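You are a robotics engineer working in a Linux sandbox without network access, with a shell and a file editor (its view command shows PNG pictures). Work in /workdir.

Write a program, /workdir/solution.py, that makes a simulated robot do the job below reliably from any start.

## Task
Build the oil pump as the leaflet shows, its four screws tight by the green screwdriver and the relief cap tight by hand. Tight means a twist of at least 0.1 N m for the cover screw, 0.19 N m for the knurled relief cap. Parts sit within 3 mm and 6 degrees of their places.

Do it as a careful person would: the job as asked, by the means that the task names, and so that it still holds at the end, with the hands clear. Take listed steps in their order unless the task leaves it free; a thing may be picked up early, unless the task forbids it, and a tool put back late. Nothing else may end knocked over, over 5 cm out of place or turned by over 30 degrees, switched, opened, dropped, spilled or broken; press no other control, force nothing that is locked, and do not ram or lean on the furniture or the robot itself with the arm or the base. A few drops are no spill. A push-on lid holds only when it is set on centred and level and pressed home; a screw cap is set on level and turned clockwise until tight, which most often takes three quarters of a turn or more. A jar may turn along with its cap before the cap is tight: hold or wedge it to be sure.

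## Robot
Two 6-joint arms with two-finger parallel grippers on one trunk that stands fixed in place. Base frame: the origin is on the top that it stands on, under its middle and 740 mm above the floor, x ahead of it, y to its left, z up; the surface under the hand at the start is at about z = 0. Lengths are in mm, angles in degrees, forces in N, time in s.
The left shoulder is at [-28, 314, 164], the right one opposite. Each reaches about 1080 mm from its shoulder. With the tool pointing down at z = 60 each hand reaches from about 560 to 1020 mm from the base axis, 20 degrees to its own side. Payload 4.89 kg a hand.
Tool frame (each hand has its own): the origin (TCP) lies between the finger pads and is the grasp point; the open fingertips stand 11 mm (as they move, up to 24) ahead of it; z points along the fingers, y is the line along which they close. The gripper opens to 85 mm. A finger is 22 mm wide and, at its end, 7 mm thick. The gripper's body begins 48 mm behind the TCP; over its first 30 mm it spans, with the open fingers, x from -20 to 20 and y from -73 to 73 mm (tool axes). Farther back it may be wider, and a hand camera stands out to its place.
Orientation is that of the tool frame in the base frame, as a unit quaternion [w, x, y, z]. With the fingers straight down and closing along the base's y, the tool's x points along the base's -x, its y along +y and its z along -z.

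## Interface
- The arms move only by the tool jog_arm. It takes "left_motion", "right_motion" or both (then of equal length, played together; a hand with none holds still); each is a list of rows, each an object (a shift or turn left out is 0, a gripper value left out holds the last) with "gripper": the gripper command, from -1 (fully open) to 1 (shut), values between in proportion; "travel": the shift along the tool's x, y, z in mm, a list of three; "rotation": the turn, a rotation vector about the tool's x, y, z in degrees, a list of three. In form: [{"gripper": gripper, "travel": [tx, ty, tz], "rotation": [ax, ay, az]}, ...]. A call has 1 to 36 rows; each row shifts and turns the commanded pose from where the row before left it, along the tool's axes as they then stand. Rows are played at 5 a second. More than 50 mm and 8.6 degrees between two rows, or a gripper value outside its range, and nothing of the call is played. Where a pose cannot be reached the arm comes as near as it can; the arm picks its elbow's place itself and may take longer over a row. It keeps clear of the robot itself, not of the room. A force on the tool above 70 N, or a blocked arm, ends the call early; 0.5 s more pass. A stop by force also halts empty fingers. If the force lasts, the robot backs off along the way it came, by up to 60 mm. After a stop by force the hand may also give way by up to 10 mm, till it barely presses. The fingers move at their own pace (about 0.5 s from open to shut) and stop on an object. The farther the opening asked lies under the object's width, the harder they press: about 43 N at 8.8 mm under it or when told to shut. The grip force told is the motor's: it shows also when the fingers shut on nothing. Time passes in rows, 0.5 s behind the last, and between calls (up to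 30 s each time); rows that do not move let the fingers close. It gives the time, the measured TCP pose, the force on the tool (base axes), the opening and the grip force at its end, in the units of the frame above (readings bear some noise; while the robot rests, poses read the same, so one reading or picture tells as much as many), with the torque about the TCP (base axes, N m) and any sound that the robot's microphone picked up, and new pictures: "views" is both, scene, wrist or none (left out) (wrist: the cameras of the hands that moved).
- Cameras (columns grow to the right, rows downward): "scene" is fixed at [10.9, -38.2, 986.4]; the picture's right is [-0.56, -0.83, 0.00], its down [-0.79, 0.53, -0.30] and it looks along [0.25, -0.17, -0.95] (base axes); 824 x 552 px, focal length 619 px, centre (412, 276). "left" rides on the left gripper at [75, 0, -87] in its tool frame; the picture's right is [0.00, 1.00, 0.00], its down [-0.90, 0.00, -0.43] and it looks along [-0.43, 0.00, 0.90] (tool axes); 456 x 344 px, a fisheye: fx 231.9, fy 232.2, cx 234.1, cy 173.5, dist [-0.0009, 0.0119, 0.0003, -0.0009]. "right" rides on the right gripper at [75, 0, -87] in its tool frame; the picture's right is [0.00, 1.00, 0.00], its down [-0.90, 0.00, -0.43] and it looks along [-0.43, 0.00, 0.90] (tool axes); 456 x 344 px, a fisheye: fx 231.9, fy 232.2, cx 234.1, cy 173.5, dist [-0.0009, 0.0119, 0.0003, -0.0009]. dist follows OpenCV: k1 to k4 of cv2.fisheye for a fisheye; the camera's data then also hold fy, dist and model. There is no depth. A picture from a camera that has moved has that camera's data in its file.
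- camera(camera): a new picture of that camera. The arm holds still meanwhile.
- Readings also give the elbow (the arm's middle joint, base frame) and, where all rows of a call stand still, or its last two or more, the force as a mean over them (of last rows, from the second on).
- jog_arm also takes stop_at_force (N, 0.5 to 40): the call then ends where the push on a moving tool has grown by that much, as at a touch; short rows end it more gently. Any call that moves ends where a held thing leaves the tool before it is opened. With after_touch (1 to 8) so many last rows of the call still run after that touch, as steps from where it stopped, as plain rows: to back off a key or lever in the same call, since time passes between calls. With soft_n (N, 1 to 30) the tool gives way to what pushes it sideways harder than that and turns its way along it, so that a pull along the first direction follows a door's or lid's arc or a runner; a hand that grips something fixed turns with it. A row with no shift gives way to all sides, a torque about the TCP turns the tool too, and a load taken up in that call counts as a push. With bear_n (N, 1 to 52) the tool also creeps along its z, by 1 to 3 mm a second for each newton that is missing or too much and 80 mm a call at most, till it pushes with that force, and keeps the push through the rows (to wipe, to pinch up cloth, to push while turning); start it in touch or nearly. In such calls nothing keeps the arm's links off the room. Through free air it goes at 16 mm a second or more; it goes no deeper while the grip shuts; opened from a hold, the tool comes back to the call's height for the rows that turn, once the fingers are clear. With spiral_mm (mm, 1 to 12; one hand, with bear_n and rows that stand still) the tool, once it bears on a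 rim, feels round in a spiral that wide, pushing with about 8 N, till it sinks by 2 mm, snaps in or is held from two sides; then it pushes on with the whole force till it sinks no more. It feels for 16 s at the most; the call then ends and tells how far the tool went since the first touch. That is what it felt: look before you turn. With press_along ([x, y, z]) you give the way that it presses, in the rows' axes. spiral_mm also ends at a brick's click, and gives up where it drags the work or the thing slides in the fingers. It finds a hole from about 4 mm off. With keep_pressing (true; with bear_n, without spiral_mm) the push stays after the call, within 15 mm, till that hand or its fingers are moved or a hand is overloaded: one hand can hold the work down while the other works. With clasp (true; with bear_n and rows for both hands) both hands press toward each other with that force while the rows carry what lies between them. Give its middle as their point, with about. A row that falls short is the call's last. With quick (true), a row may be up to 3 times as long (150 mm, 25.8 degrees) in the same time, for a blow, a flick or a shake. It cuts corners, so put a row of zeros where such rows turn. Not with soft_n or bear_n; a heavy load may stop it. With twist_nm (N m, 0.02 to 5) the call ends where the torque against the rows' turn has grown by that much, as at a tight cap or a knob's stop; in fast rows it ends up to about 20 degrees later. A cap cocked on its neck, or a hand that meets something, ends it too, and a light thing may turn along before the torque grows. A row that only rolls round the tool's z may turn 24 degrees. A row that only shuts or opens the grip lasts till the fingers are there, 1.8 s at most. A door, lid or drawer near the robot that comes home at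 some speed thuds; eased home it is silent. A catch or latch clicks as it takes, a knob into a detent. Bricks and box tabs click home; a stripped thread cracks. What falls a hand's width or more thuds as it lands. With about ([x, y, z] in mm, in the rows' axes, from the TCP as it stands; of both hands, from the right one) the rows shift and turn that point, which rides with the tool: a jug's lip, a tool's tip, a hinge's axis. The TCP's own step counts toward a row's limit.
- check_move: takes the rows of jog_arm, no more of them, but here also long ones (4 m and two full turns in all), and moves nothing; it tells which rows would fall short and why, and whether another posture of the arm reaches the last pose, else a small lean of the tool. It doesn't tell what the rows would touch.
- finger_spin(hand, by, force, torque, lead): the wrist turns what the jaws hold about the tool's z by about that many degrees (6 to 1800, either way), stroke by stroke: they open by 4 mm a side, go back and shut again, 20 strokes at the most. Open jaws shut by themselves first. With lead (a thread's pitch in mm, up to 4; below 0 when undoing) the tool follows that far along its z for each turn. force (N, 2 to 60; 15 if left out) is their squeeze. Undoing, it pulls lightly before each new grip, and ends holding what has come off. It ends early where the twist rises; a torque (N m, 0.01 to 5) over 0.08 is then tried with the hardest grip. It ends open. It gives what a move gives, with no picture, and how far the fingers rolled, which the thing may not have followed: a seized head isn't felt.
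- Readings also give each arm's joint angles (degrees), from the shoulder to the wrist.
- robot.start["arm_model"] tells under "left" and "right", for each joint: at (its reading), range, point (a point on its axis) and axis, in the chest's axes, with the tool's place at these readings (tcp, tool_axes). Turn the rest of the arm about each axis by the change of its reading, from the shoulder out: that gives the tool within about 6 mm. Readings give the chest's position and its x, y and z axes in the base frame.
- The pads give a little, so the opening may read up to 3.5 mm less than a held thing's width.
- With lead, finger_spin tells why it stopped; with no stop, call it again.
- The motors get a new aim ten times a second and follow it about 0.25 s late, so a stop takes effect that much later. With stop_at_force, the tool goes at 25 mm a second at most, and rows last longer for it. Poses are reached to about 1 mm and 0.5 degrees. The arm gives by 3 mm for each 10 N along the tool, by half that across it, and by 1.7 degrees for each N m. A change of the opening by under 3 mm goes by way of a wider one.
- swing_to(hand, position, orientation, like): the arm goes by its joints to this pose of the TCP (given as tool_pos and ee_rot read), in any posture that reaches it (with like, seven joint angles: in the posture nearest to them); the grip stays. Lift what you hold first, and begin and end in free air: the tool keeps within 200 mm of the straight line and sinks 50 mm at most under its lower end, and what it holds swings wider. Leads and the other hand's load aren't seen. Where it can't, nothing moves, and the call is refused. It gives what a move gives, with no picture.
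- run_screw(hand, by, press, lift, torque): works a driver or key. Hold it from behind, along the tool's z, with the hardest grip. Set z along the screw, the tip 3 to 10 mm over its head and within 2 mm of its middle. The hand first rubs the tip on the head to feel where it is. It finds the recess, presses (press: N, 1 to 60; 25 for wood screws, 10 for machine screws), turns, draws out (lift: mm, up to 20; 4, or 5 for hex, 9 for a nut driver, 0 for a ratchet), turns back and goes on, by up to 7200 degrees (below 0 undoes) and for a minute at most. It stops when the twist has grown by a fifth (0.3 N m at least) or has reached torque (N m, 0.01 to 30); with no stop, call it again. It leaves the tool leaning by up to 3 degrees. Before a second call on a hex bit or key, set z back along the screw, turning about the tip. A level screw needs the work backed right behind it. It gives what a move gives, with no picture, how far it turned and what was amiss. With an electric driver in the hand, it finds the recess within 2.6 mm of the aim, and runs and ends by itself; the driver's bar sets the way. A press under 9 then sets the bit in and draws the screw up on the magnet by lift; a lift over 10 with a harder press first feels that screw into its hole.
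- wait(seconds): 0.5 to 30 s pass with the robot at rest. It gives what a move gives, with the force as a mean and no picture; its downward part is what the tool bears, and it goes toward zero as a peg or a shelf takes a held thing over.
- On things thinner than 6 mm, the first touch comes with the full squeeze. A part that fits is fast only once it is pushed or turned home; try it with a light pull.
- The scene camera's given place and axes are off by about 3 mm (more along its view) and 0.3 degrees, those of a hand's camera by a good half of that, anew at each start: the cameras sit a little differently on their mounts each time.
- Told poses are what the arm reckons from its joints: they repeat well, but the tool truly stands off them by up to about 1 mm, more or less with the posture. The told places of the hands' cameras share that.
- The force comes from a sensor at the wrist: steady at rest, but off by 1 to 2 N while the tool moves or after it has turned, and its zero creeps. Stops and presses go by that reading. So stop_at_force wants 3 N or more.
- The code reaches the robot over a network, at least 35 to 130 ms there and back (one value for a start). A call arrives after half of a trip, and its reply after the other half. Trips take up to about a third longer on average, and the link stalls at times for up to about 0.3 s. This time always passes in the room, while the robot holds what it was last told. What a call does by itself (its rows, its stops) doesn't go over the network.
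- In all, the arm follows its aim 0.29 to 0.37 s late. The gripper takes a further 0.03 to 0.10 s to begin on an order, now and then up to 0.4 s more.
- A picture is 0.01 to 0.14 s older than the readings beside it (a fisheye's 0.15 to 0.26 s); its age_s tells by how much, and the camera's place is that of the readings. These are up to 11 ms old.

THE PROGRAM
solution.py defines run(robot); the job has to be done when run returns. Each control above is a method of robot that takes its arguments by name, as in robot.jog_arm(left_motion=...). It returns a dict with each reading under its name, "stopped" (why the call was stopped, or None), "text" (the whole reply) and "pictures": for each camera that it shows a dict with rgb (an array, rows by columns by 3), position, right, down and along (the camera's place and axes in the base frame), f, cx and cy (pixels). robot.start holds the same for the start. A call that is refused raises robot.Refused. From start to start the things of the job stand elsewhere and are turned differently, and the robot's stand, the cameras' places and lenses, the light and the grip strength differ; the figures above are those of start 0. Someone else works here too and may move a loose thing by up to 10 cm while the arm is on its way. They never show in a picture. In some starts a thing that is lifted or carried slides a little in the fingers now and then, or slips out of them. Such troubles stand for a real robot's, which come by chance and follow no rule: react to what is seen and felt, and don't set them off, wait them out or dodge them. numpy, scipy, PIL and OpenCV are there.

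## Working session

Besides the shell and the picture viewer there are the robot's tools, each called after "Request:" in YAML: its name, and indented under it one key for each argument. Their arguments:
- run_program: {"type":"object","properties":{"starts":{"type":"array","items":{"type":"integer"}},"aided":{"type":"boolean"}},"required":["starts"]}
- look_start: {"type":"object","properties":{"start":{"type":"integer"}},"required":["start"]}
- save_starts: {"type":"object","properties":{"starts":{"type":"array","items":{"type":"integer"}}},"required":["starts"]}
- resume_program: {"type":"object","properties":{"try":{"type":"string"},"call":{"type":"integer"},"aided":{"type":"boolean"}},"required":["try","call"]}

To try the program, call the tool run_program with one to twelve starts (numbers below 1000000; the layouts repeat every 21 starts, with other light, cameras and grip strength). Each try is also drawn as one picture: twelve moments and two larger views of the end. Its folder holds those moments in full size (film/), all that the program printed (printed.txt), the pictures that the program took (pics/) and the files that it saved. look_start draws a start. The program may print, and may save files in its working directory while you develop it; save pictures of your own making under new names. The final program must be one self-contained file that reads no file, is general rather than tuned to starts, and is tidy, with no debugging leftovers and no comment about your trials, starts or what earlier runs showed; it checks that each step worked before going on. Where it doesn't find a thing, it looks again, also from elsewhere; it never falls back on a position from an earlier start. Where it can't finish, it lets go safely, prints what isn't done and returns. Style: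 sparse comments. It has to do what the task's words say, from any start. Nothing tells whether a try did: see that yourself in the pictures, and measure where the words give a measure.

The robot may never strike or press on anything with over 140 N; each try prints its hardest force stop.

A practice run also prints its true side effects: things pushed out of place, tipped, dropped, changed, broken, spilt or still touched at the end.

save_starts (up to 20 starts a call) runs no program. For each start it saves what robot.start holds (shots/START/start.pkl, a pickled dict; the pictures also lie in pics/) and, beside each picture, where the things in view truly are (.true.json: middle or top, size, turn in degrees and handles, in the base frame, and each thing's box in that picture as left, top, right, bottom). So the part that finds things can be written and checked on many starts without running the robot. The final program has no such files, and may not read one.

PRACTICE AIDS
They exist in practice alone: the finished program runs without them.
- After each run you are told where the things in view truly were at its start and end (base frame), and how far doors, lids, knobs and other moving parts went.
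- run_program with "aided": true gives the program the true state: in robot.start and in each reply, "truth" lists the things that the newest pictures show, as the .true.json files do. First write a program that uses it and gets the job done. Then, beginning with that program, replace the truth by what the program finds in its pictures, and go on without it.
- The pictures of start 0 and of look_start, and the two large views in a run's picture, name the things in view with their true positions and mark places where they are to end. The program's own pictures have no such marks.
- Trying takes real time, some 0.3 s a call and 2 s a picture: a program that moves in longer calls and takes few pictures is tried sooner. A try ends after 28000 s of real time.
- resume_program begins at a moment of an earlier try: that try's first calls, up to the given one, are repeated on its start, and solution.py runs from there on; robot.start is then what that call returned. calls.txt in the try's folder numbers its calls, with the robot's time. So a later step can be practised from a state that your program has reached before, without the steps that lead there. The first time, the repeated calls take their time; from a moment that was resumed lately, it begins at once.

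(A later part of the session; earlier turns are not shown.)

View /workdir/runs/027_start16/film.png

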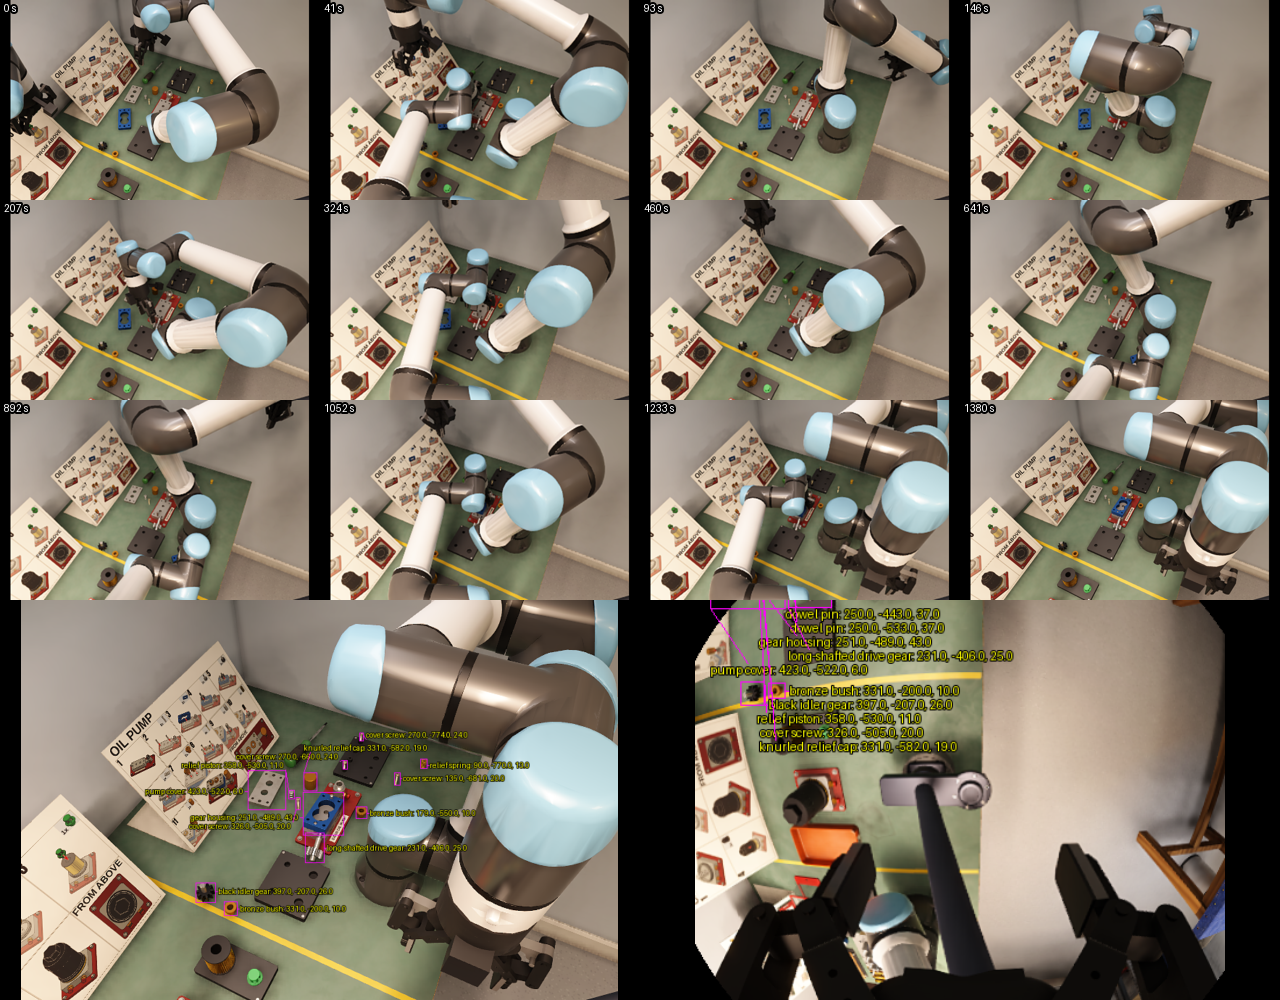

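```bash
cd /workdir; wc -l src/*.py dev/log.py dev/dry.py; cat mk.sh; cat src/10_geom.py src/20_shapes.py src/30_arm.py
```

```text
    84 src/10_geom.py
   114 src/20_shapes.py
   101 src/30_arm.py
   281 src/40_robot.py
   145 src/45_grasp.py
   119 src/50_view.py
   115 src/52_edges.py
   304 src/53_find.py
    80 src/55_look.py
   251 src/60_handle.py
   146 src/65_fit.py
   197 src/70_driver.py
    65 src/75_run.py
    89 dev/log.py
    58 dev/dry.py
  2149 total
#!/bin/bash
# experiment build: library + dev logging + given body
cd /workdir; cat src/[1-7]*.py dev/log.py $1 > solution.py; python3 -c "import ast;ast.parse(open('solution.py').read())"
"""Builds the gear oil pump of the leaflet with two arms, guided by the hand cameras and by touch."""
import collections
import copy
import functools
import itertools

import cv2
import numpy as np
from scipy import ndimage
from scipy.spatial.distance import cdist
from scipy.spatial.transform import Rotation

X, Y, Z = np.eye(3)
HANDS = ("right", "left")
OTHER = {"right": "left", "left": "right"}


class Setback(Exception):
    """A step did not work out; it may be tried again."""


# ---------------------------------------------------------------- poses

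def pose(p=(0, 0, 0), R=np.eye(3)):
    T = np.eye(4)
    T[:3, :3], T[:3, 3] = R, p
    return T


def shift(x=0.0, y=0.0, z=0.0):
    return pose((x, y, z))


def turn(axis, degrees=1.0):
    return pose(R=Rotation.from_rotvec(np.asarray(axis, float) * degrees, degrees=True).as_matrix())


def inv(T):
    return np.linalg.inv(T)


def carry(T, points):
    return np.asarray(points, float) @ T[:3, :3].T + T[:3, 3]


def rotvec(R):
    return Rotation.from_matrix(R[:3, :3]).as_rotvec(degrees=True)


def norm(v):
    return np.linalg.norm(v, axis=-1)


def unit(v):
    return v / np.maximum(norm(v), 1e-9)[..., None]


def dot(a, b):
    return (a * b).sum(-1)


def angle(a, b):
    return np.degrees(np.arccos(np.clip(dot(unit(a), unit(b)), -1, 1)))


def heading(v):
    return np.degrees(np.arctan2(v[1], v[0]))


def wrap(degrees, period=360.0):
    return (degrees + period / 2) % period - period / 2


def between(A, B, t):
    return pose(A[:3, 3] + t * (B[:3, 3] - A[:3, 3]), (A @ turn(rotvec(inv(A) @ B), t))[:3, :3])


def aligned(axis, p=(0, 0, 0)):
    """The pose at p whose z lies along axis, by the least turn."""
    about = np.cross(Z, axis)
    return pose(p) @ turn(unit(about) if norm(about) > 1e-6 else X, angle(Z, axis))


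DOWN = turn(Y, 180)


# ---------------------------------------------------------------- shapes

def rod(radius, z0, z1, x=0.0, y=0.0):
    return [x, y, (z0 + z1) / 2, radius, radius, (z1 - z0) / 2, radius]


def slab(half_x, half_y, z0, z1, x=0.0, y=0.0, corner=4.0):
    return [x, y, (z0 + z1) / 2, half_x, half_y, (z1 - z0) / 2, corner]


# Each part stands on its origin, the way up that it is built in.
SHAPES = {
    "dowel": [rod(4, 0, 41)],
    "housing": [slab(29, 54, 0, 18)],
    "drive": [rod(6, 0, 11), rod(19, 11, 28), rod(6, 28, 67)],
    "idler": [rod(6, 0, 11), rod(19, 11, 28), rod(6, 28, 51)],
    "cover": [slab(29, 54, 0, 12)],
    "bush": [rod(9, 0, 11), rod(12.7, 11, 20)],
    "screw": [rod(3, 0, 36), rod(5.5, 36, 40)],
    "piston": [rod(7, 0, 22)],
    "spring": [rod(6.5, 0, 26)],
    "cap": [rod(16, 0, 38)],
    "driver": [rod(3, 0, 13), rod(3, 13, 102), rod(12.5, 102, 127), rod(16, 127, 186), rod(14, 186, 204)],
    "base": [slab(29, 54, 7, 28), slab(45.5, 99, 0, 7, -6, -23), slab(7.7, 14, 7, 20, y=-66, corner=0),
             rod(15, 7, 39, y=-92), rod(11, 39, 52, y=-92), slab(7.5, 5, 14, 25, -22, -92, 0)]
            + [rod(6, 7, 10, x, y) for x in (-42, 30.5) for y in (-112.7, 66.3)],
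    "gear rack": [slab(60, 66, 0, 16, -10, 180)],
    "pin rack": [slab(55, 75, 0, 12, -10, -230)] + [rod(6.5, 12, 22, 20, -173 - 38 * i) for i in range(4)],
    "neighbour": [slab(62, 32, 0, 16, 0, 390), rod(28, 16, 80, 37, 390), rod(14, 16, 55, -35, 390),
                  slab(70, 62, 0, 40, 5, 525), rod(40, 40, 132, 15, 525), slab(130, 300, 0, 90, 20, 900)],
    "leaflet": [slab(80, 211, 0, 298, 79, corner=0)],
    "trunk": [rod(52, 0, 90), slab(80, 28, 85, 112, -8)],
    "pole": [rod(17, 0, 850)],
}

SCREW_SEATS = [(20, 43), (-20, -43), (-20, 43), (20, -43)]


def bores(z, gear, dowel, screw):
    return ([rod(gear, z, z, y=y) for y in (-16, 16)] + [rod(dowel, z, z, y=y) for y in (-45, 45)]
            + [rod(screw, z, z, x, y) for x, y in SCREW_SEATS])


HOLES = {
    "base": bores(28, 6, 3.9, 2.8) + [rod(7.6, 52, 52, y=-92)],
    "housing": bores(18, 19.8, 4.3, 3.4), "cover": bores(12, 9.1, 4.1, 3.1), "bush": [rod(6.4, 20, 20)],
    "gear rack": [rod(r, 16, 16, x, y) for r, x in ((9.8, -42), (6.8, 22)) for y in (144, 216)],
    "pin rack": [rod(r, 12, 12, -40, -173 - 38 * i) for i, r in enumerate((4.7, 4.7, 7.7, 7.2))],
}


class Thing:
    def __init__(self, kind, T, solids=None):
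        self.kind, self.T = kind, T
        self.solids = np.array(solids or SHAPES[kind], float)
        self.low = (self.solids[:, :3] - self.solids[:, 3:6]).min(0)
        self.high = (self.solids[:, :3] + self.solids[:, 3:6]).max(0)
        self.length = self.high[2]
        self.radius = norm(self.high - self.low) / 2
        self.volume = 7 * self.solids[:, 3:6].prod(1).sum()
        self.built = False

    @property
    def middle(self):
        return carry(self.T, (self.low + self.high) / 2)

    @property
    def axis(self):
        return self.T[:3, 2]

    def distance(self, points):
        """Signed distance of points from the surface."""
        local = (points - self.T[:3, 3]) @ self.T[:3, :3]
        s = self.solids
        d = np.abs(local[..., None, :] - s[:, :3]) - s[:, 3:6]
        dx, dy = d[..., 0] + s[:, 6], d[..., 1] + s[:, 6]
        flat = np.hypot(np.maximum(dx, 0), np.maximum(dy, 0)) + np.minimum(np.maximum(dx, dy), 0) - s[:, 6]
        up = d[..., 2]
        return (np.hypot(np.maximum(flat, 0), np.maximum(up, 0)) + np.minimum(np.maximum(flat, up), 0)).min(-1)

    def skin(self, step=8.0):
        """Points on the side walls, in the thing's own frame."""
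        rings = []
        for s in self.solids:
            outline = rim(s, step)[0]
            for z in np.linspace(-s[5], s[5], int(2 * s[5] / step) + 2):
                rings.append(outline + (s[2] + z) * Z)
        return np.vstack(rings)


def rim(solid, step):
    """Points and outward normals round a solid's cross-section, at height 0."""
    x, y, _, hx, hy, _, r = solid
    points, normals = [], []
    corners = np.array([[1, 1, 0], [-1, 1, 0], [-1, -1, 0], [1, -1, 0]]) * [hx - r, hy - r, 0]
    for i in range(4):
        n = max(int(r * np.pi / 2 / step + 0.5), 1 if hx > r else 3)
        for a in (i + (np.arange(n) + 0.5) / n) * np.pi / 2:
            normals.append([np.cos(a), np.sin(a), 0])
            points.append(corners[i] + r * np.array(normals[-1]))
        side = corners[(i + 1) % 4] - corners[i]
        n = int(norm(side) / step + 0.5)
        for t in (np.arange(n) + 0.5) / max(n, 1):
            normals.append(np.cross(unit(side), Z))
            points.append(corners[i] + t * side + r * normals[-1])
    return np.array(points) + [x, y, 0], np.array(normals)


def ends(solid, step=4.0, grow=0.0):
    """The lower and the upper rim of a solid."""
    solid = np.add(solid, [0, 0, 0, grow, grow, 0, max(grow, -solid[6])])
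    return np.array([rim(solid, step)[0] + (solid[2] + side * solid[5]) * Z for side in (-1, 1)])


# ---------------------------------------------------------------- arms

MIRROR = {"right": np.array([1.0, 1, 1]), "left": np.array([1.0, -1, 1])}
SHOULDER = np.array([60.0, -420, 163.9])
UPPER, FORE, SIDE, WRIST, TOOL = 425.0, 392.0, 134.0, 100.0, 242.0
JOINT_LOW = np.array([-165.0, -92, 12, -62, 15, -171])
JOINT_HIGH = np.array([165.0, 108, 155.5, 269, 165, 171])
CAMERA = np.array([75.0, 0, -87])
GAZE = unit(np.array([-0.43, 0, 0.903]))


def links(hand, q):
    """Tool poses, and the links as capsules (start, end, radius), for rows of joint angles."""
    q = np.radians(np.atleast_2d(q))
    ahead = np.stack([np.cos(q[:, 0]), np.sin(q[:, 0]), 0 * q[:, 0]], -1)
    side = np.cross(Z, ahead)
    lift, bend, pitch, swing, roll = (q[:, i, None] for i in range(1, 6))
    upper = np.sin(lift) * ahead + np.cos(lift) * Z
    fore = np.sin(lift + bend) * ahead + np.cos(lift + bend) * Z
    out = np.cos(lift + bend - pitch) * ahead - np.sin(lift + bend - pitch) * Z
    z = np.sin(swing) * np.cross(side, out) + np.cos(swing) * side
    x = -out * np.cos(roll) - np.cross(z, out) * np.sin(roll)
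    S = SHOULDER + 0 * ahead
    E = S + UPPER * upper
    V = E + FORE * fore
    W = V + SIDE * side + WRIST * out
    m = MIRROR[hand]
    capsules = [(S - 164 * Z, S - 100 * Z, 76), (S - 100 * Z, S + 20 * Z, 60),
                (S + 38 * side, S + 158 * side, 60), (S + 138 * side, E + 138 * side, 50),
                (E + 27 * side, E + 147 * side, 58), (E + 7 * side, V + 7 * side, 40),
                (V - 13 * side, V + 127 * side, 41), (W - 110 * out, W + 10 * out, 41),
                (W - 20 * z, W + 90 * z, 40)]
    T = np.tile(np.eye(4), (len(q), 1, 1))
    T[:, :3] = np.stack([x * m, np.cross(z * m, x * m), z * m, (W + TOOL * z) * m], -1)
    return T, [(a * m, b * m, r) for a, b, r in capsules]


def joints(hand, T):
    """Joint angles for tool poses; NaN where out of reach."""
    T = np.reshape(T, (-1, 4, 4))
    x, z, p = (T[:, :3, i] * MIRROR[hand] for i in (0, 2, 3))
    W = p - TOOL * z - SHOULDER
    radius = np.hypot(W[:, 0], W[:, 1])
    with np.errstate(invalid="ignore"):
        pan = np.arctan2(W[:, 1], W[:, 0]) - np.arcsin(SIDE / np.where(radius > 150, radius, np.nan))
        ahead = np.stack([np.cos(pan), np.sin(pan), 0 * pan], -1)
        side = np.cross(Z, ahead)
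        out = unit(np.cross(z, side))
        u, v = dot(W - WRIST * out, ahead), (W - WRIST * out)[:, 2]
        bend = np.arccos((u * u + v * v - UPPER ** 2 - FORE ** 2) / (2 * UPPER * FORE))
        lift = np.arctan2(u, v) - np.arctan2(FORE * np.sin(bend), UPPER + FORE * np.cos(bend))
        pitch = lift + bend - np.arctan2(-out[:, 2], dot(out, ahead))
        roll = np.arctan2(-dot(x, np.cross(z, out)), -dot(x, out))
        q = np.degrees(np.stack([pan, lift, bend, pitch, np.arccos(dot(z, side)), roll], -1))
        middle = (JOINT_LOW + JOINT_HIGH) / 2
        q = wrap(q - middle) + middle
        q[~((q >= JOINT_LOW) & (q <= JOINT_HIGH)).all(1)] = np.nan
    return q


def fingertip(gap):
    """How far the fingertips stand ahead of the TCP."""
    return np.sqrt(57.15 ** 2 - (gap / 2 - 5.4) ** 2) - 32.5


def gripper_balls(gap):
    """The gripper as rows of x, y, z, radius and wanted margin, in the tool frame."""
    tip, y = fingertip(gap), gap / 2
    finger = [(x, y + 3.7, tip - z, 3.7, 0) for x in (-7.3, 0, 7.3) for z in (3.7, 10, 17.5, 25, 33)]
    finger += [(x, y + t, tip - 0.5, 0.3, 0) for x in (-10.3, 10.3) for t in (0.5, 7)]
    finger += [(x, y + 9.5, tip - z, 4, 0) for x in (-4, 4) for z in (11, 18, 25, 33)]
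    knuckle = np.array([58 + gap * 0.1, -66 - gap * 0.27])
    heel, inner = np.array([y + 26, tip - 50]), np.array([y + 8, tip - 45])
    for x in (-9, 9):
        finger += [(x, *p, 8, 1) for p in np.linspace(heel, knuckle, 5)]
        finger += [(x, *(heel + inner) / 2, 8, 1)]
        finger += [(x * 1.3, *p, 8, 1) for p in np.linspace(inner, (13, -81), 5)[:4]]
    body = [(0, s, -68, 21, 2) for s in (-14, 14)] + [(0, s, -86, 22, 2) for s in (-24, 24)]
    body += [(0, 0, z, 40, 3) for z in (-118, -140)]
    body += [(-40, s, z, 16, 3) for s in (-10, 10) for z in (-93, -110, -127)]
    body += [(83, 0, -100, 26, 3), (52, 0, -117, 14, 3)]
    finger = np.array(finger)
    return np.vstack([finger, finger * [1, -1, 1, 1, 1], body])


def link_balls(capsules):
    counts = (0, 0, 3, 9, 3, 11, 4, 4, 4)
    centres = [a + t * (b - a) for (a, b, _), n in zip(capsules, counts) for t in np.linspace(0, 1, n)]
    radii = [r for (_, _, r), n in zip(capsules, counts) for _ in range(n)]
    return np.stack(centres, 1), np.array(radii, float)


def capsule_distance(points, capsules):
    nearest = np.inf
    for a, b, r in capsules:
        a, ab = a[:, None], (b - a)[:, None]
        t = np.clip(dot(points - a, ab) / dot(ab, ab), 0, 1)
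        nearest = np.minimum(nearest, norm(points - a - t[..., None] * ab) - r)
    return nearest
```

```bash
cd /workdir; cat src/40_robot.py src/45_grasp.py
```

```text
# ---------------------------------------------------------------- moving

STAGE_WALL, STAGE_BACK = -391.0, 425.0
CRUISE = 72.0
POLE = Thing("pole", shift(-5, 8, 110) @ turn(Y, -13.7))
PARKS = {
    "left": [(-10, -15, 105, 90, 90, 0), (-50, -15, 105, 90, 90, 0), (-10, -25, 75, 50, 90, 0)],
    "right": [(pan, lift, bend, lift + bend, 90, 0) for lift, bend in ((-22, 95), (-20, 55), (0, 35))
              for pan in range(-150, 151, 15)],
}


def height(T, balls):
    """How high the lowest of the balls stands, for each tool pose."""
    return (T[..., 2, :3] @ balls[:, :3].T - balls[:, 3]).min(-1) + T[..., 2, 3]


class Rig:
    """The robot in its room: what stands where, and collision-free motion."""

    def __init__(self, robot):
        self.robot = robot
        self.read(robot.start)
        self.aim = {h: self.tool(h) for h in HANDS}
        self.opening = dict.fromkeys(HANDS, 85.0)
        self.load = dict.fromkeys(HANDS)
        self.things = [Thing("trunk", pose()), POLE]
        self.station = None
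        self.flops = []
        self.driver_home = None
        self.meeting = None
        self.balked = {h: [] for h in HANDS}
        self.mount = {h: pose() for h in HANDS}
        self.random = np.random.default_rng(0)

    def read(self, reply):
        self.now = reply
        return reply

    def work(self, hand, reply):
        """Takes in the reply to a call in which the hand has moved by itself."""
        self.read(reply)
        self.aim[hand] = self.tool(hand)
        if self.load[hand] is None:
            self.opening[hand] = self.gap(hand)
        return reply

    def tool(self, hand):
        w, x, y, z = self.now[hand + "_ee_rot"]
        return pose(self.now[hand + "_tool_pos"], Rotation.from_quat([x, y, z, w]).as_matrix())

    def q(self, hand):
        return np.delete(np.array(self.now[hand + "_joint angles"], float), 2)

    def gap(self, hand):
        return self.now[hand + "_finger_gap"]

    def force(self, hand):
        return np.array(self.now[hand + "_wrist_force"], float)

    def torque(self, hand):
        return np.array(self.now[hand + "_ft_torque"], float)

    def hand_balls(self, hand, gap=None, load=True):
        """The gripper and its load; load is a (thing, pose in the tool) pair, or True for the present one."""
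        balls = gripper_balls(self.gap(hand) if gap is None else gap)
        load = self.load[hand] if load is True else load
        if load:
            skin = carry(load[1], load[0].skin(10))
            balls = np.vstack([balls, np.c_[skin, np.zeros((len(skin), 2))]])
        return balls

    def room_distance(self, points, skip=(), reach=110.0):
        p = carry(inv(self.station), points)
        d = np.minimum(p[..., 2], np.minimum(p[..., 1] - STAGE_WALL, STAGE_BACK - p[..., 0]))
        held = [load[0] for load in self.load.values() if load]
        for thing in self.things:
            if thing not in skip and thing not in held:
                local = carry(inv(thing.T), points)
                near = ((local > thing.low - reach) & (local < thing.high + reach)).all(-1)
                d[near] = np.minimum(d[near], thing.distance(points[near]))
        return d

    def clearance(self, hand, q, balls, skip=(), other="now"):
        """Spare room (mm) per posture. other: the other arm's joints, "now", or None for its foot alone."""
        q = np.atleast_2d(q)
        spare = np.full(len(q), -99.0)
        valid = np.flatnonzero(np.isfinite(q).all(1))
        for part in np.array_split(valid, len(valid) // 300 + 1) if len(valid) else ():
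            T, capsules = links(hand, q[part])
            grip = balls[:, :3] @ T[:, :3, :3].transpose(0, 2, 1) + T[:, None, :3, 3]
            arm, radii = link_balls(capsules)
            worst = [(self.room_distance(grip, skip, 65) - balls[:, 3] - balls[:, 4]).min(1),
                     (self.room_distance(arm, skip, 100) - radii - 12).min(1),
                     (capsule_distance(grip, capsules[:4] + capsules[5:6]) - balls[:, 3] - 9 - 6.5 * balls[:, 4]).min(1),
                     (capsule_distance(arm[:, -12:], capsules[:4]) - radii[-12:] - 9).min(1),
                     POLE.distance(capsules[5][0]) - 100]
            points = np.concatenate([grip, arm], 1)
            sizes = np.r_[balls[:, 3], radii]
            mate = OTHER[hand]
            mate_T, mate_links = links(mate, self.q(mate) if other is None or isinstance(other, str) else other)
            worst.append((capsule_distance(points, mate_links[:2]) - sizes - 12).min(1))
            if other is not None:
                worst.append((capsule_distance(points, mate_links[2:]) - sizes - 20).min(1))
                held = self.hand_balls(mate)
                spots = carry(mate_T[0], held[:, :3])
                for row, index in [np.nonzero(norm(points - mate_T[0, :3, 3]) < 280)]:
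                    if len(row):
                        d = np.full(points.shape[:2], 99.0)
                        d[row, index] = (cdist(points[row, index], spots) - held[:, 3]).min(1) - sizes[index]
                        worst.append(d.min(1) - 30)
            worst += [(norm(q[part] - bad) - 7) * 3 for bad in self.balked[hand]]
            spare[part] = np.min(worst, 0)
        return spare

    def route(self, hand, goal, margin=14.0, tries=400):
        """Joint-space waypoints to goal, or None."""
        start, balls = self.q(hand), self.hand_balls(hand)
        ends = links(hand, [start, goal])[0]
        ends_spare, ends_height = self.clearance(hand, [start, goal], balls), height(ends, balls)

        def free(a, b):
            q = np.linspace(a, b, int(np.abs((b - a) * [1, 1, 1, 0.6, 0.6, 0.4]).max() / 1.2) + 2)
            T = links(hand, q)[0]
            away = norm(T[:, None, :3, 3] - ends[:, :3, 3])
            if (height(T, balls) < np.minimum(CRUISE, (ends_height - 3 + 0.2 * away).min(1))).any():
                return False
            need = np.minimum(margin, (np.minimum(ends_spare, margin) - 1.5 + 0.06 * away).min(1))
            return all((self.clearance(hand, q[k], balls) >= need[k]).all()
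                       for k in (slice(None, None, 7), slice(None)))

        if free(start, goal):
            return [start, goal]
        trees = [[(start, None)], [(goal, None)]]
        for attempt in range(tries):
            side = attempt % 2
            spread = min(0.25 + attempt / 60, 2.0)
            mix = self.random.random()
            q = start + mix * (goal - start) + spread * self.random.normal(0, [25, 14, 18, 22, 14, 40])
            if attempt < 12:
                base = links(hand, (start, goal)[side])[0][0]
                q = joints(hand, shift(z=45 * (attempt // 2 + 1)) @ base)[0]
            q = np.clip(q, JOINT_LOW, JOINT_HIGH)
            if self.clearance(hand, q, balls)[0] < min(margin, ends_spare.min() + 3):
                continue
            joined = []
            for tree in trees:
                near = sorted(tree, key=lambda node: norm((node[0] - q) * [1, 1, 1, 0.5, 0.5, 0.3]))[:2]
                parent = next((node for node in near if free(node[0], q)), None)
                if parent:
                    tree.append((q, parent))
                    joined.append(tree[-1])
            if len(joined) == 2:
                halves = []
                for node in joined:
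                    halves.append([])
                    while node:
                        halves[-1].append(node[0])
                        node = node[1]
                path = halves[0][::-1] + halves[1][1:]
                short = [path[0]]
                while len(path) > 1:
                    k = next(k for k in range(len(path) - 1, 0, -1) if k == 1 or free(path[0], path[k]))
                    path = path[k:]
                    short.append(path[0])
                return short
        return None

    def play(self, hand, poses, opening=None, **options):
        """Runs through tool poses, a row each."""
        if opening is not None:
            self.opening[hand] = float(np.clip(opening, 0, 85))
        rows, at = [], self.aim[hand]
        for T in poses:
            start, whole = at, inv(at) @ T
            n = int(max(norm(whole[:3, 3]) / 48, norm(rotvec(whole)) / 8.3)) + 1
            for to in (between(start, T, (i + 1) / n) for i in range(n)):
                step, at = inv(at) @ to, to
                rows.append({"gripper": 1 - self.opening[hand] / 42.5,
                             "travel": step[:3, 3].tolist(), "rotation": rotvec(step).tolist()})
        for i in range(0, len(rows), 36):
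            reply = self.read(self.robot.jog_arm(**{hand + "_motion": rows[i:i + 36]}, **options))
            if reply["stopped"]:
                break
        now = self.tool(hand)
        if reply["stopped"]:
            at = now
        elif "bear_n" in options:
            at = now @ pose(np.array(options.get("press_along", Z)) * 0.3 * options["bear_n"])
        else:
            miss = inv(at) @ now
            at = between(at, now, 1.0 if norm(miss[:3, 3]) > 3 or norm(rotvec(miss)) > 2 else 0.25)
        self.aim[hand] = at
        return reply

    def line(self, hand, T, step=40.0, **options):
        A = self.aim[hand]
        n = int(max(norm(T[:3, 3] - A[:3, 3]) / step, norm(rotvec(inv(A) @ T)) / 7)) + 1
        return self.play(hand, [between(A, T, (i + 1) / n) for i in range(n)], **options)

    def run_to(self, hand, poses, **options):
        reply = self.play(hand, poses, **options)
        if reply["stopped"]:
            raise Setback("stopped on the way: " + reply["stopped"])

    def glide(self, hand, T, step=20.0, **options):
        """A straight move that has to arrive."""
        reply = self.line(hand, T, step, **options)
        if reply["stopped"] or not self.reached(hand, T, 4):
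            raise Setback("a straight move ended early: " + (reply["stopped"] or "out of reach"))

    def reached(self, hand, T, slack):
        miss = inv(self.tool(hand)) @ T
        return norm(miss[:3, 3]) < slack and norm(rotvec(miss)) < slack / 2

    def set_opening(self, hand, opening):
        return self.play(hand, [self.aim[hand]] * 2, opening)

    def follow(self, hand, path):
        for a, b in zip(path, path[1:]):
            T = links(hand, np.linspace(a, b, 101))[0]
            turns = Rotation.from_matrix(T[:-1, :3, :3].transpose(0, 2, 1) @ T[1:, :3, :3]).magnitude()
            effort = np.maximum(norm(np.diff(T[:, :3, 3], axis=0)) / 36, np.degrees(turns) / 7.2)
            total = np.r_[0, np.cumsum(effort)]
            marks = np.interp(np.linspace(0, total[-1], int(total[-1]) + 2)[1:], total, np.linspace(0, 1, 101))
            self.run_to(hand, links(hand, a + marks[:, None] * (b - a))[0])
            if not self.reached(hand, T[-1], 8):
                left = b - self.q(hand)
                self.balked[hand].append(self.q(hand) + 9 * unit(left) if norm(left) > 9 else b + 3 * unit(left))
                return False
        return True

    def park_for(self, hand, postures, balls, skip=()):
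        """Postures of the other arm that leave room for these postures of hand, the nearest first."""
        mate = OTHER[hand]
        parks = np.array(PARKS[mate], float)
        parks = parks[self.clearance(mate, parks, self.hand_balls(mate), other=None) > 15]
        parks = [self.q(mate)] + sorted(parks, key=lambda q: norm((q - self.q(mate))[:3]))
        alone, tight = self.clearance(hand, postures, balls, skip, None), []
        for park in parks:
            spare = self.clearance(hand, postures, balls, skip, park) + 0.5
            if (spare >= np.minimum(alone, 20)).all():
                yield park
            elif (spare >= np.minimum(alone, 0)).all():
                tight.append((spare.sum(), park))
        yield from (park for _, park in sorted(tight, key=lambda t: -t[0]))

    def way_for(self, hand, poses, skip=(), opening=20):
        """Whether the other arm can make room for these tool poses."""
        return next(self.park_for(hand, joints(hand, np.array(poses)), gripper_balls(opening), skip), None) is not None

    def travel(self, hand, goal, tries):
        for _ in range(4):
            path = self.route(hand, goal, tries=tries) if self.clearance(hand, goal, self.hand_balls(hand))[0] > -6 else None
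            if path is None:
                break
            if self.follow(hand, path):
                return True
        return False

    def go(self, hand, T, then=(), skip=()):
        """Moves through free air to T; the other arm makes way for it and for the poses that follow."""
        postures = joints(hand, np.array([T, *then]))
        if not np.isfinite(postures).all():
            raise Setback("out of reach")
        mate = OTHER[hand]
        for park in itertools.islice(self.park_for(hand, postures, self.hand_balls(hand), skip), 5):
            if norm(park - self.q(mate)) > 1 and not self.travel(mate, park, 120):
                self.park(hand)
                if not self.travel(mate, park, 300):
                    continue
            if self.travel(hand, postures[0], 250):
                return
        raise Setback("no free way")

    def park(self, hand):
        parks = np.array(PARKS[hand], float)
        parks = parks[self.clearance(hand, parks, self.hand_balls(hand)) > 15]
        return any(self.travel(hand, q, 150) for q in sorted(parks, key=lambda q: norm((q - self.q(hand))[:3]))[:3])


# ---------------------------------------------------------------- grasps

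PLATES, GEARS = ("housing", "cover"), ("drive", "idler")
# Where a part can be held: width, height of upright fingertips, highest middle of a leaning grip, and cost.
HOLDS = {
    "dowel": [(8, 22, 33, 0)], "bush": [(25, 13.5, 16, 0)], "screw": [(11, 32, 38, 0), (6, 14, 20, 6)],
    "drive": [(12, 46, 58, 0), (12, 36, 44, 3), (37, 14, 20, 7)], "idler": [(12, 35, 43, 0), (37, 14, 20, 7)],
    "piston": [(14, 12, 17, 0), (14, 6, 11, 5)], "spring": [(13, 14, 20, 0), (13, 6, 13, 5)],
    "cap": [(32, 16, 30, 0), (32, 27, 32, 2)], "housing": [(58, 4, 13, 0), (58, 10, 15, 1)],
    "cover": [(58, 3, 9, 0), (58, 7, 10, 2)],
}
# The same for parts that stand on their heads.
HEADSTANDS = {"bush": [(18, 11, 16, 9)], "screw": [(6, 14, 24, 9)], "cap": [(32, 16, 30, 9)]}
REVERSIBLE = ("dowel", "piston", "spring", *PLATES)
Move = collections.namedtuple("Move", "cost part hand width opening grip hold goal")


def grip_pose(width, anchor, pitch, across=0.0, bite=6.0):
    """The tool on a part's axis at anchor, leaning by pitch; the axis crosses the pads bite behind their tips."""
    return shift(z=anchor) @ turn(Y, pitch) @ DOWN @ shift(x=across, z=bite - fingertip(width))


@functools.cache
def grips(kind):
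    """Groups of (cost, width, tool poses in the part's frame), the surest first."""
    groups, over = [], shift(z=Thing(kind, pose()).length) @ DOWN
    for hold in HOLDS[kind] + HEADSTANDS.get(kind, []):
        width, tips, highest, cost = hold
        first = len(groups)
        for lean in (0, 12, 24, 36) + (() if kind in PLATES else (48, 60, 69, 77, 88)):
            s, c = np.sin(np.radians(lean)), np.cos(np.radians(lean))
            anchor, pitches = min(tips + 6 * c + 11 * s, max(highest, tips + 6 * c ** 4)), {lean, -lean}
            if kind in PLATES:
                for off in (0, 14, 28, 40):
                    poses = [shift(y=y) @ turn(Z, 90) @ grip_pose(width, anchor, p) for p in pitches for y in {off, -off}]
                    groups.append((cost + lean / 12 + off / 14, width, poses))
                if kind == "housing":
                    poses = [shift(x, y) @ turn(Z, 90) @ grip_pose(12, anchor, p)
                             for p in pitches for x in (-23, 23) for y in (-16, 16)]
                    groups.append((cost + lean / 12 + 8, 12, poses))
            else:
                groups.append((cost + lean / 12, width, [grip_pose(width, anchor, p) for p in pitches]))
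                # With a corner or the edge of the pads, so that the fingers stay clear of the table.
                for across in [8 * c ** 0.5] * (lean > 20) + [0, -6] * (lean > 40):
                    poses = [grip_pose(width, anchor, p, np.sign(p) * across, 2.5) for p in pitches]
                    groups.append((cost + lean / 12 + 1.5 + abs(across) / 20, width, poses))
        if hold not in HOLDS[kind]:
            groups[first:] = [(c, w, over @ np.array(poses)) for c, w, poses in groups[first:]]

    def fits(G, width):
        balls = gripper_balls(width + 3)
        return (Thing(kind, pose()).distance(carry(G, balls[:, :3])) > balls[:, 3]).all() or width == 12 and kind in PLATES

    groups = [(cost, width, np.array([G for G in poses if fits(G, width)])) for cost, width, poses in groups]
    return sorted((group for group in groups if len(group[2])), key=lambda group: group[0])


def spins(kind):
    return np.array([turn(Z, a) for a in range(0, 360, 180 if kind in PLATES else 15)])


def raised(T, balls, level=CRUISE + 6):
    """Tool poses lifted straight up until the hand is clear of the loose parts."""
    T = np.array(T)
    T[..., 2, 3] += np.maximum(level - height(T, balls), 10)
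    return T


def spare_room(rig, hand, checks):
    """The least clearance per candidate over checks of (tool poses, balls, things to skip)."""
    spare = np.full(len(checks[0][0]), 99.0)
    for poses, balls, skip in checks:
        alive = np.flatnonzero(spare > 0)
        if len(alive):
            q = joints(hand, poses[alive])
            travel = np.nan_to_num(np.minimum(q - JOINT_LOW, JOINT_HIGH - q) * [1, 1, 3, 1, 1, 0.5]).min(1) - 2
            q[(travel < 0) | (height(poses[alive], balls) < 0)] = np.nan
            spare[alive] = np.min([spare[alive], travel, rig.clearance(hand, q, balls, skip, None)], 0)
    return spare


def access(rig, hand, poses, width, opening, part, skip=(), rise=70):
    """Clearance for coming to poses with open fingers and for lifting there with shut ones."""
    shut, wide = gripper_balls(width), gripper_balls(opening)
    back = poses @ shift(z=-35)
    return spare_room(rig, hand, [(poses, wide, [part, *skip]), (poses, shut, [part, *skip]),
                                  (poses @ shift(z=-15), wide, [part, *skip]), (back, wide, [part, *skip]),
                                  (raised(back, wide), wide, [part, *skip]), (shift(z=25) @ poses, shut, [part, *skip]),
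                                  (shift(z=rise) @ poses, shut, [part, *skip])])


def mistrust(rig, hand, picks):
    """Extra cost for grasps that resemble ones that have failed."""
    cost = np.zeros(len(picks))
    for side, T in rig.flops:
        near = norm(picks[:, :3, 3] - T[:3, 3]) < 45
        alike = np.exp(-np.square(picks[:, :3, :3] - T[:3, :3]).sum((1, 2)))
        cost += near * (1 + (side == hand) * (1 + 6 * alike))
    return cost


def from_above(tools, level):
    """Which tool poses point down; level asks that the fingers close horizontally."""
    return np.flatnonzero((tools[:, 2, 2] < -0.2) & ((np.abs(tools[:, 2, 1]) < 0.14) | (not level)))


def plan_move(rig, part, goals, limit=99.0, skip=()):
    """The surest single grasp that takes the part to one of goals, given as (cost, pose), or None."""
    best, turns = None, spins(part.kind)
    holds = np.vstack([turns, shift(z=part.length) @ DOWN @ turns]) if part.kind in REVERSIBLE else turns
    targets = np.vstack([T @ turns for _, T in goals])
    tolls = np.repeat([toll for toll, _ in goals], len(turns))
    ease = np.array([1, 1, 1, 0.5, 0.5, 0.3]) / 400
    for cost, width, group in grips(part.kind):
        if cost > limit or best and cost >= best.cost:
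            break
        for hand, grip in itertools.product(HANDS, group):
            usable, fitting = from_above(part.T @ holds @ grip, not upright(part)), from_above(targets @ grip, True)
            picks, puts = part.T @ holds[usable] @ grip, targets[fitting] @ grip
            for spare, penalty in ((16, 0), (9, 1), (6, 3)) if len(picks) and len(puts) else ():
                take = access(rig, hand, picks, width, width + spare, part, skip, CRUISE + 6)
                if take.max() > (2.5 if spare == 16 else 0.8):
                    break
            else:
                continue
            put = access(rig, hand, puts, width, width + 7, part, skip)
            if put.max() > 0.3:
                q = joints(hand, picks)
                first = 3 / (1 + np.abs(take)) + norm((q - rig.q(hand)) * ease) + mistrust(rig, hand, picks)
                first = np.where(take > 0.8, first, 999)
                way = norm((joints(hand, puts) - q[first.argmin()]) * ease)
                second = np.where(put > 0.3, 2 / (1 + np.abs(put)) + way + tolls[fitting], 999)
                total = cost + penalty + first.min() + second.min() + 0.3 * (hand == "left")
                ends = picks[first.argmin()], puts[second.argmin()]
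                if (best is None or total < best.cost) and all(
                        rig.way_for(hand, [T, shift(z=70) @ T], [part], width + spare) for T in ends):
                    hold, goal = holds[usable[first.argmin()]], targets[fitting[second.argmin()]]
                    best = Move(total, part, hand, width, width + spare, grip, hold, goal)
    return best


def cheapest(moves):
    return min(filter(None, moves), key=lambda move: move.cost, default=None)
```

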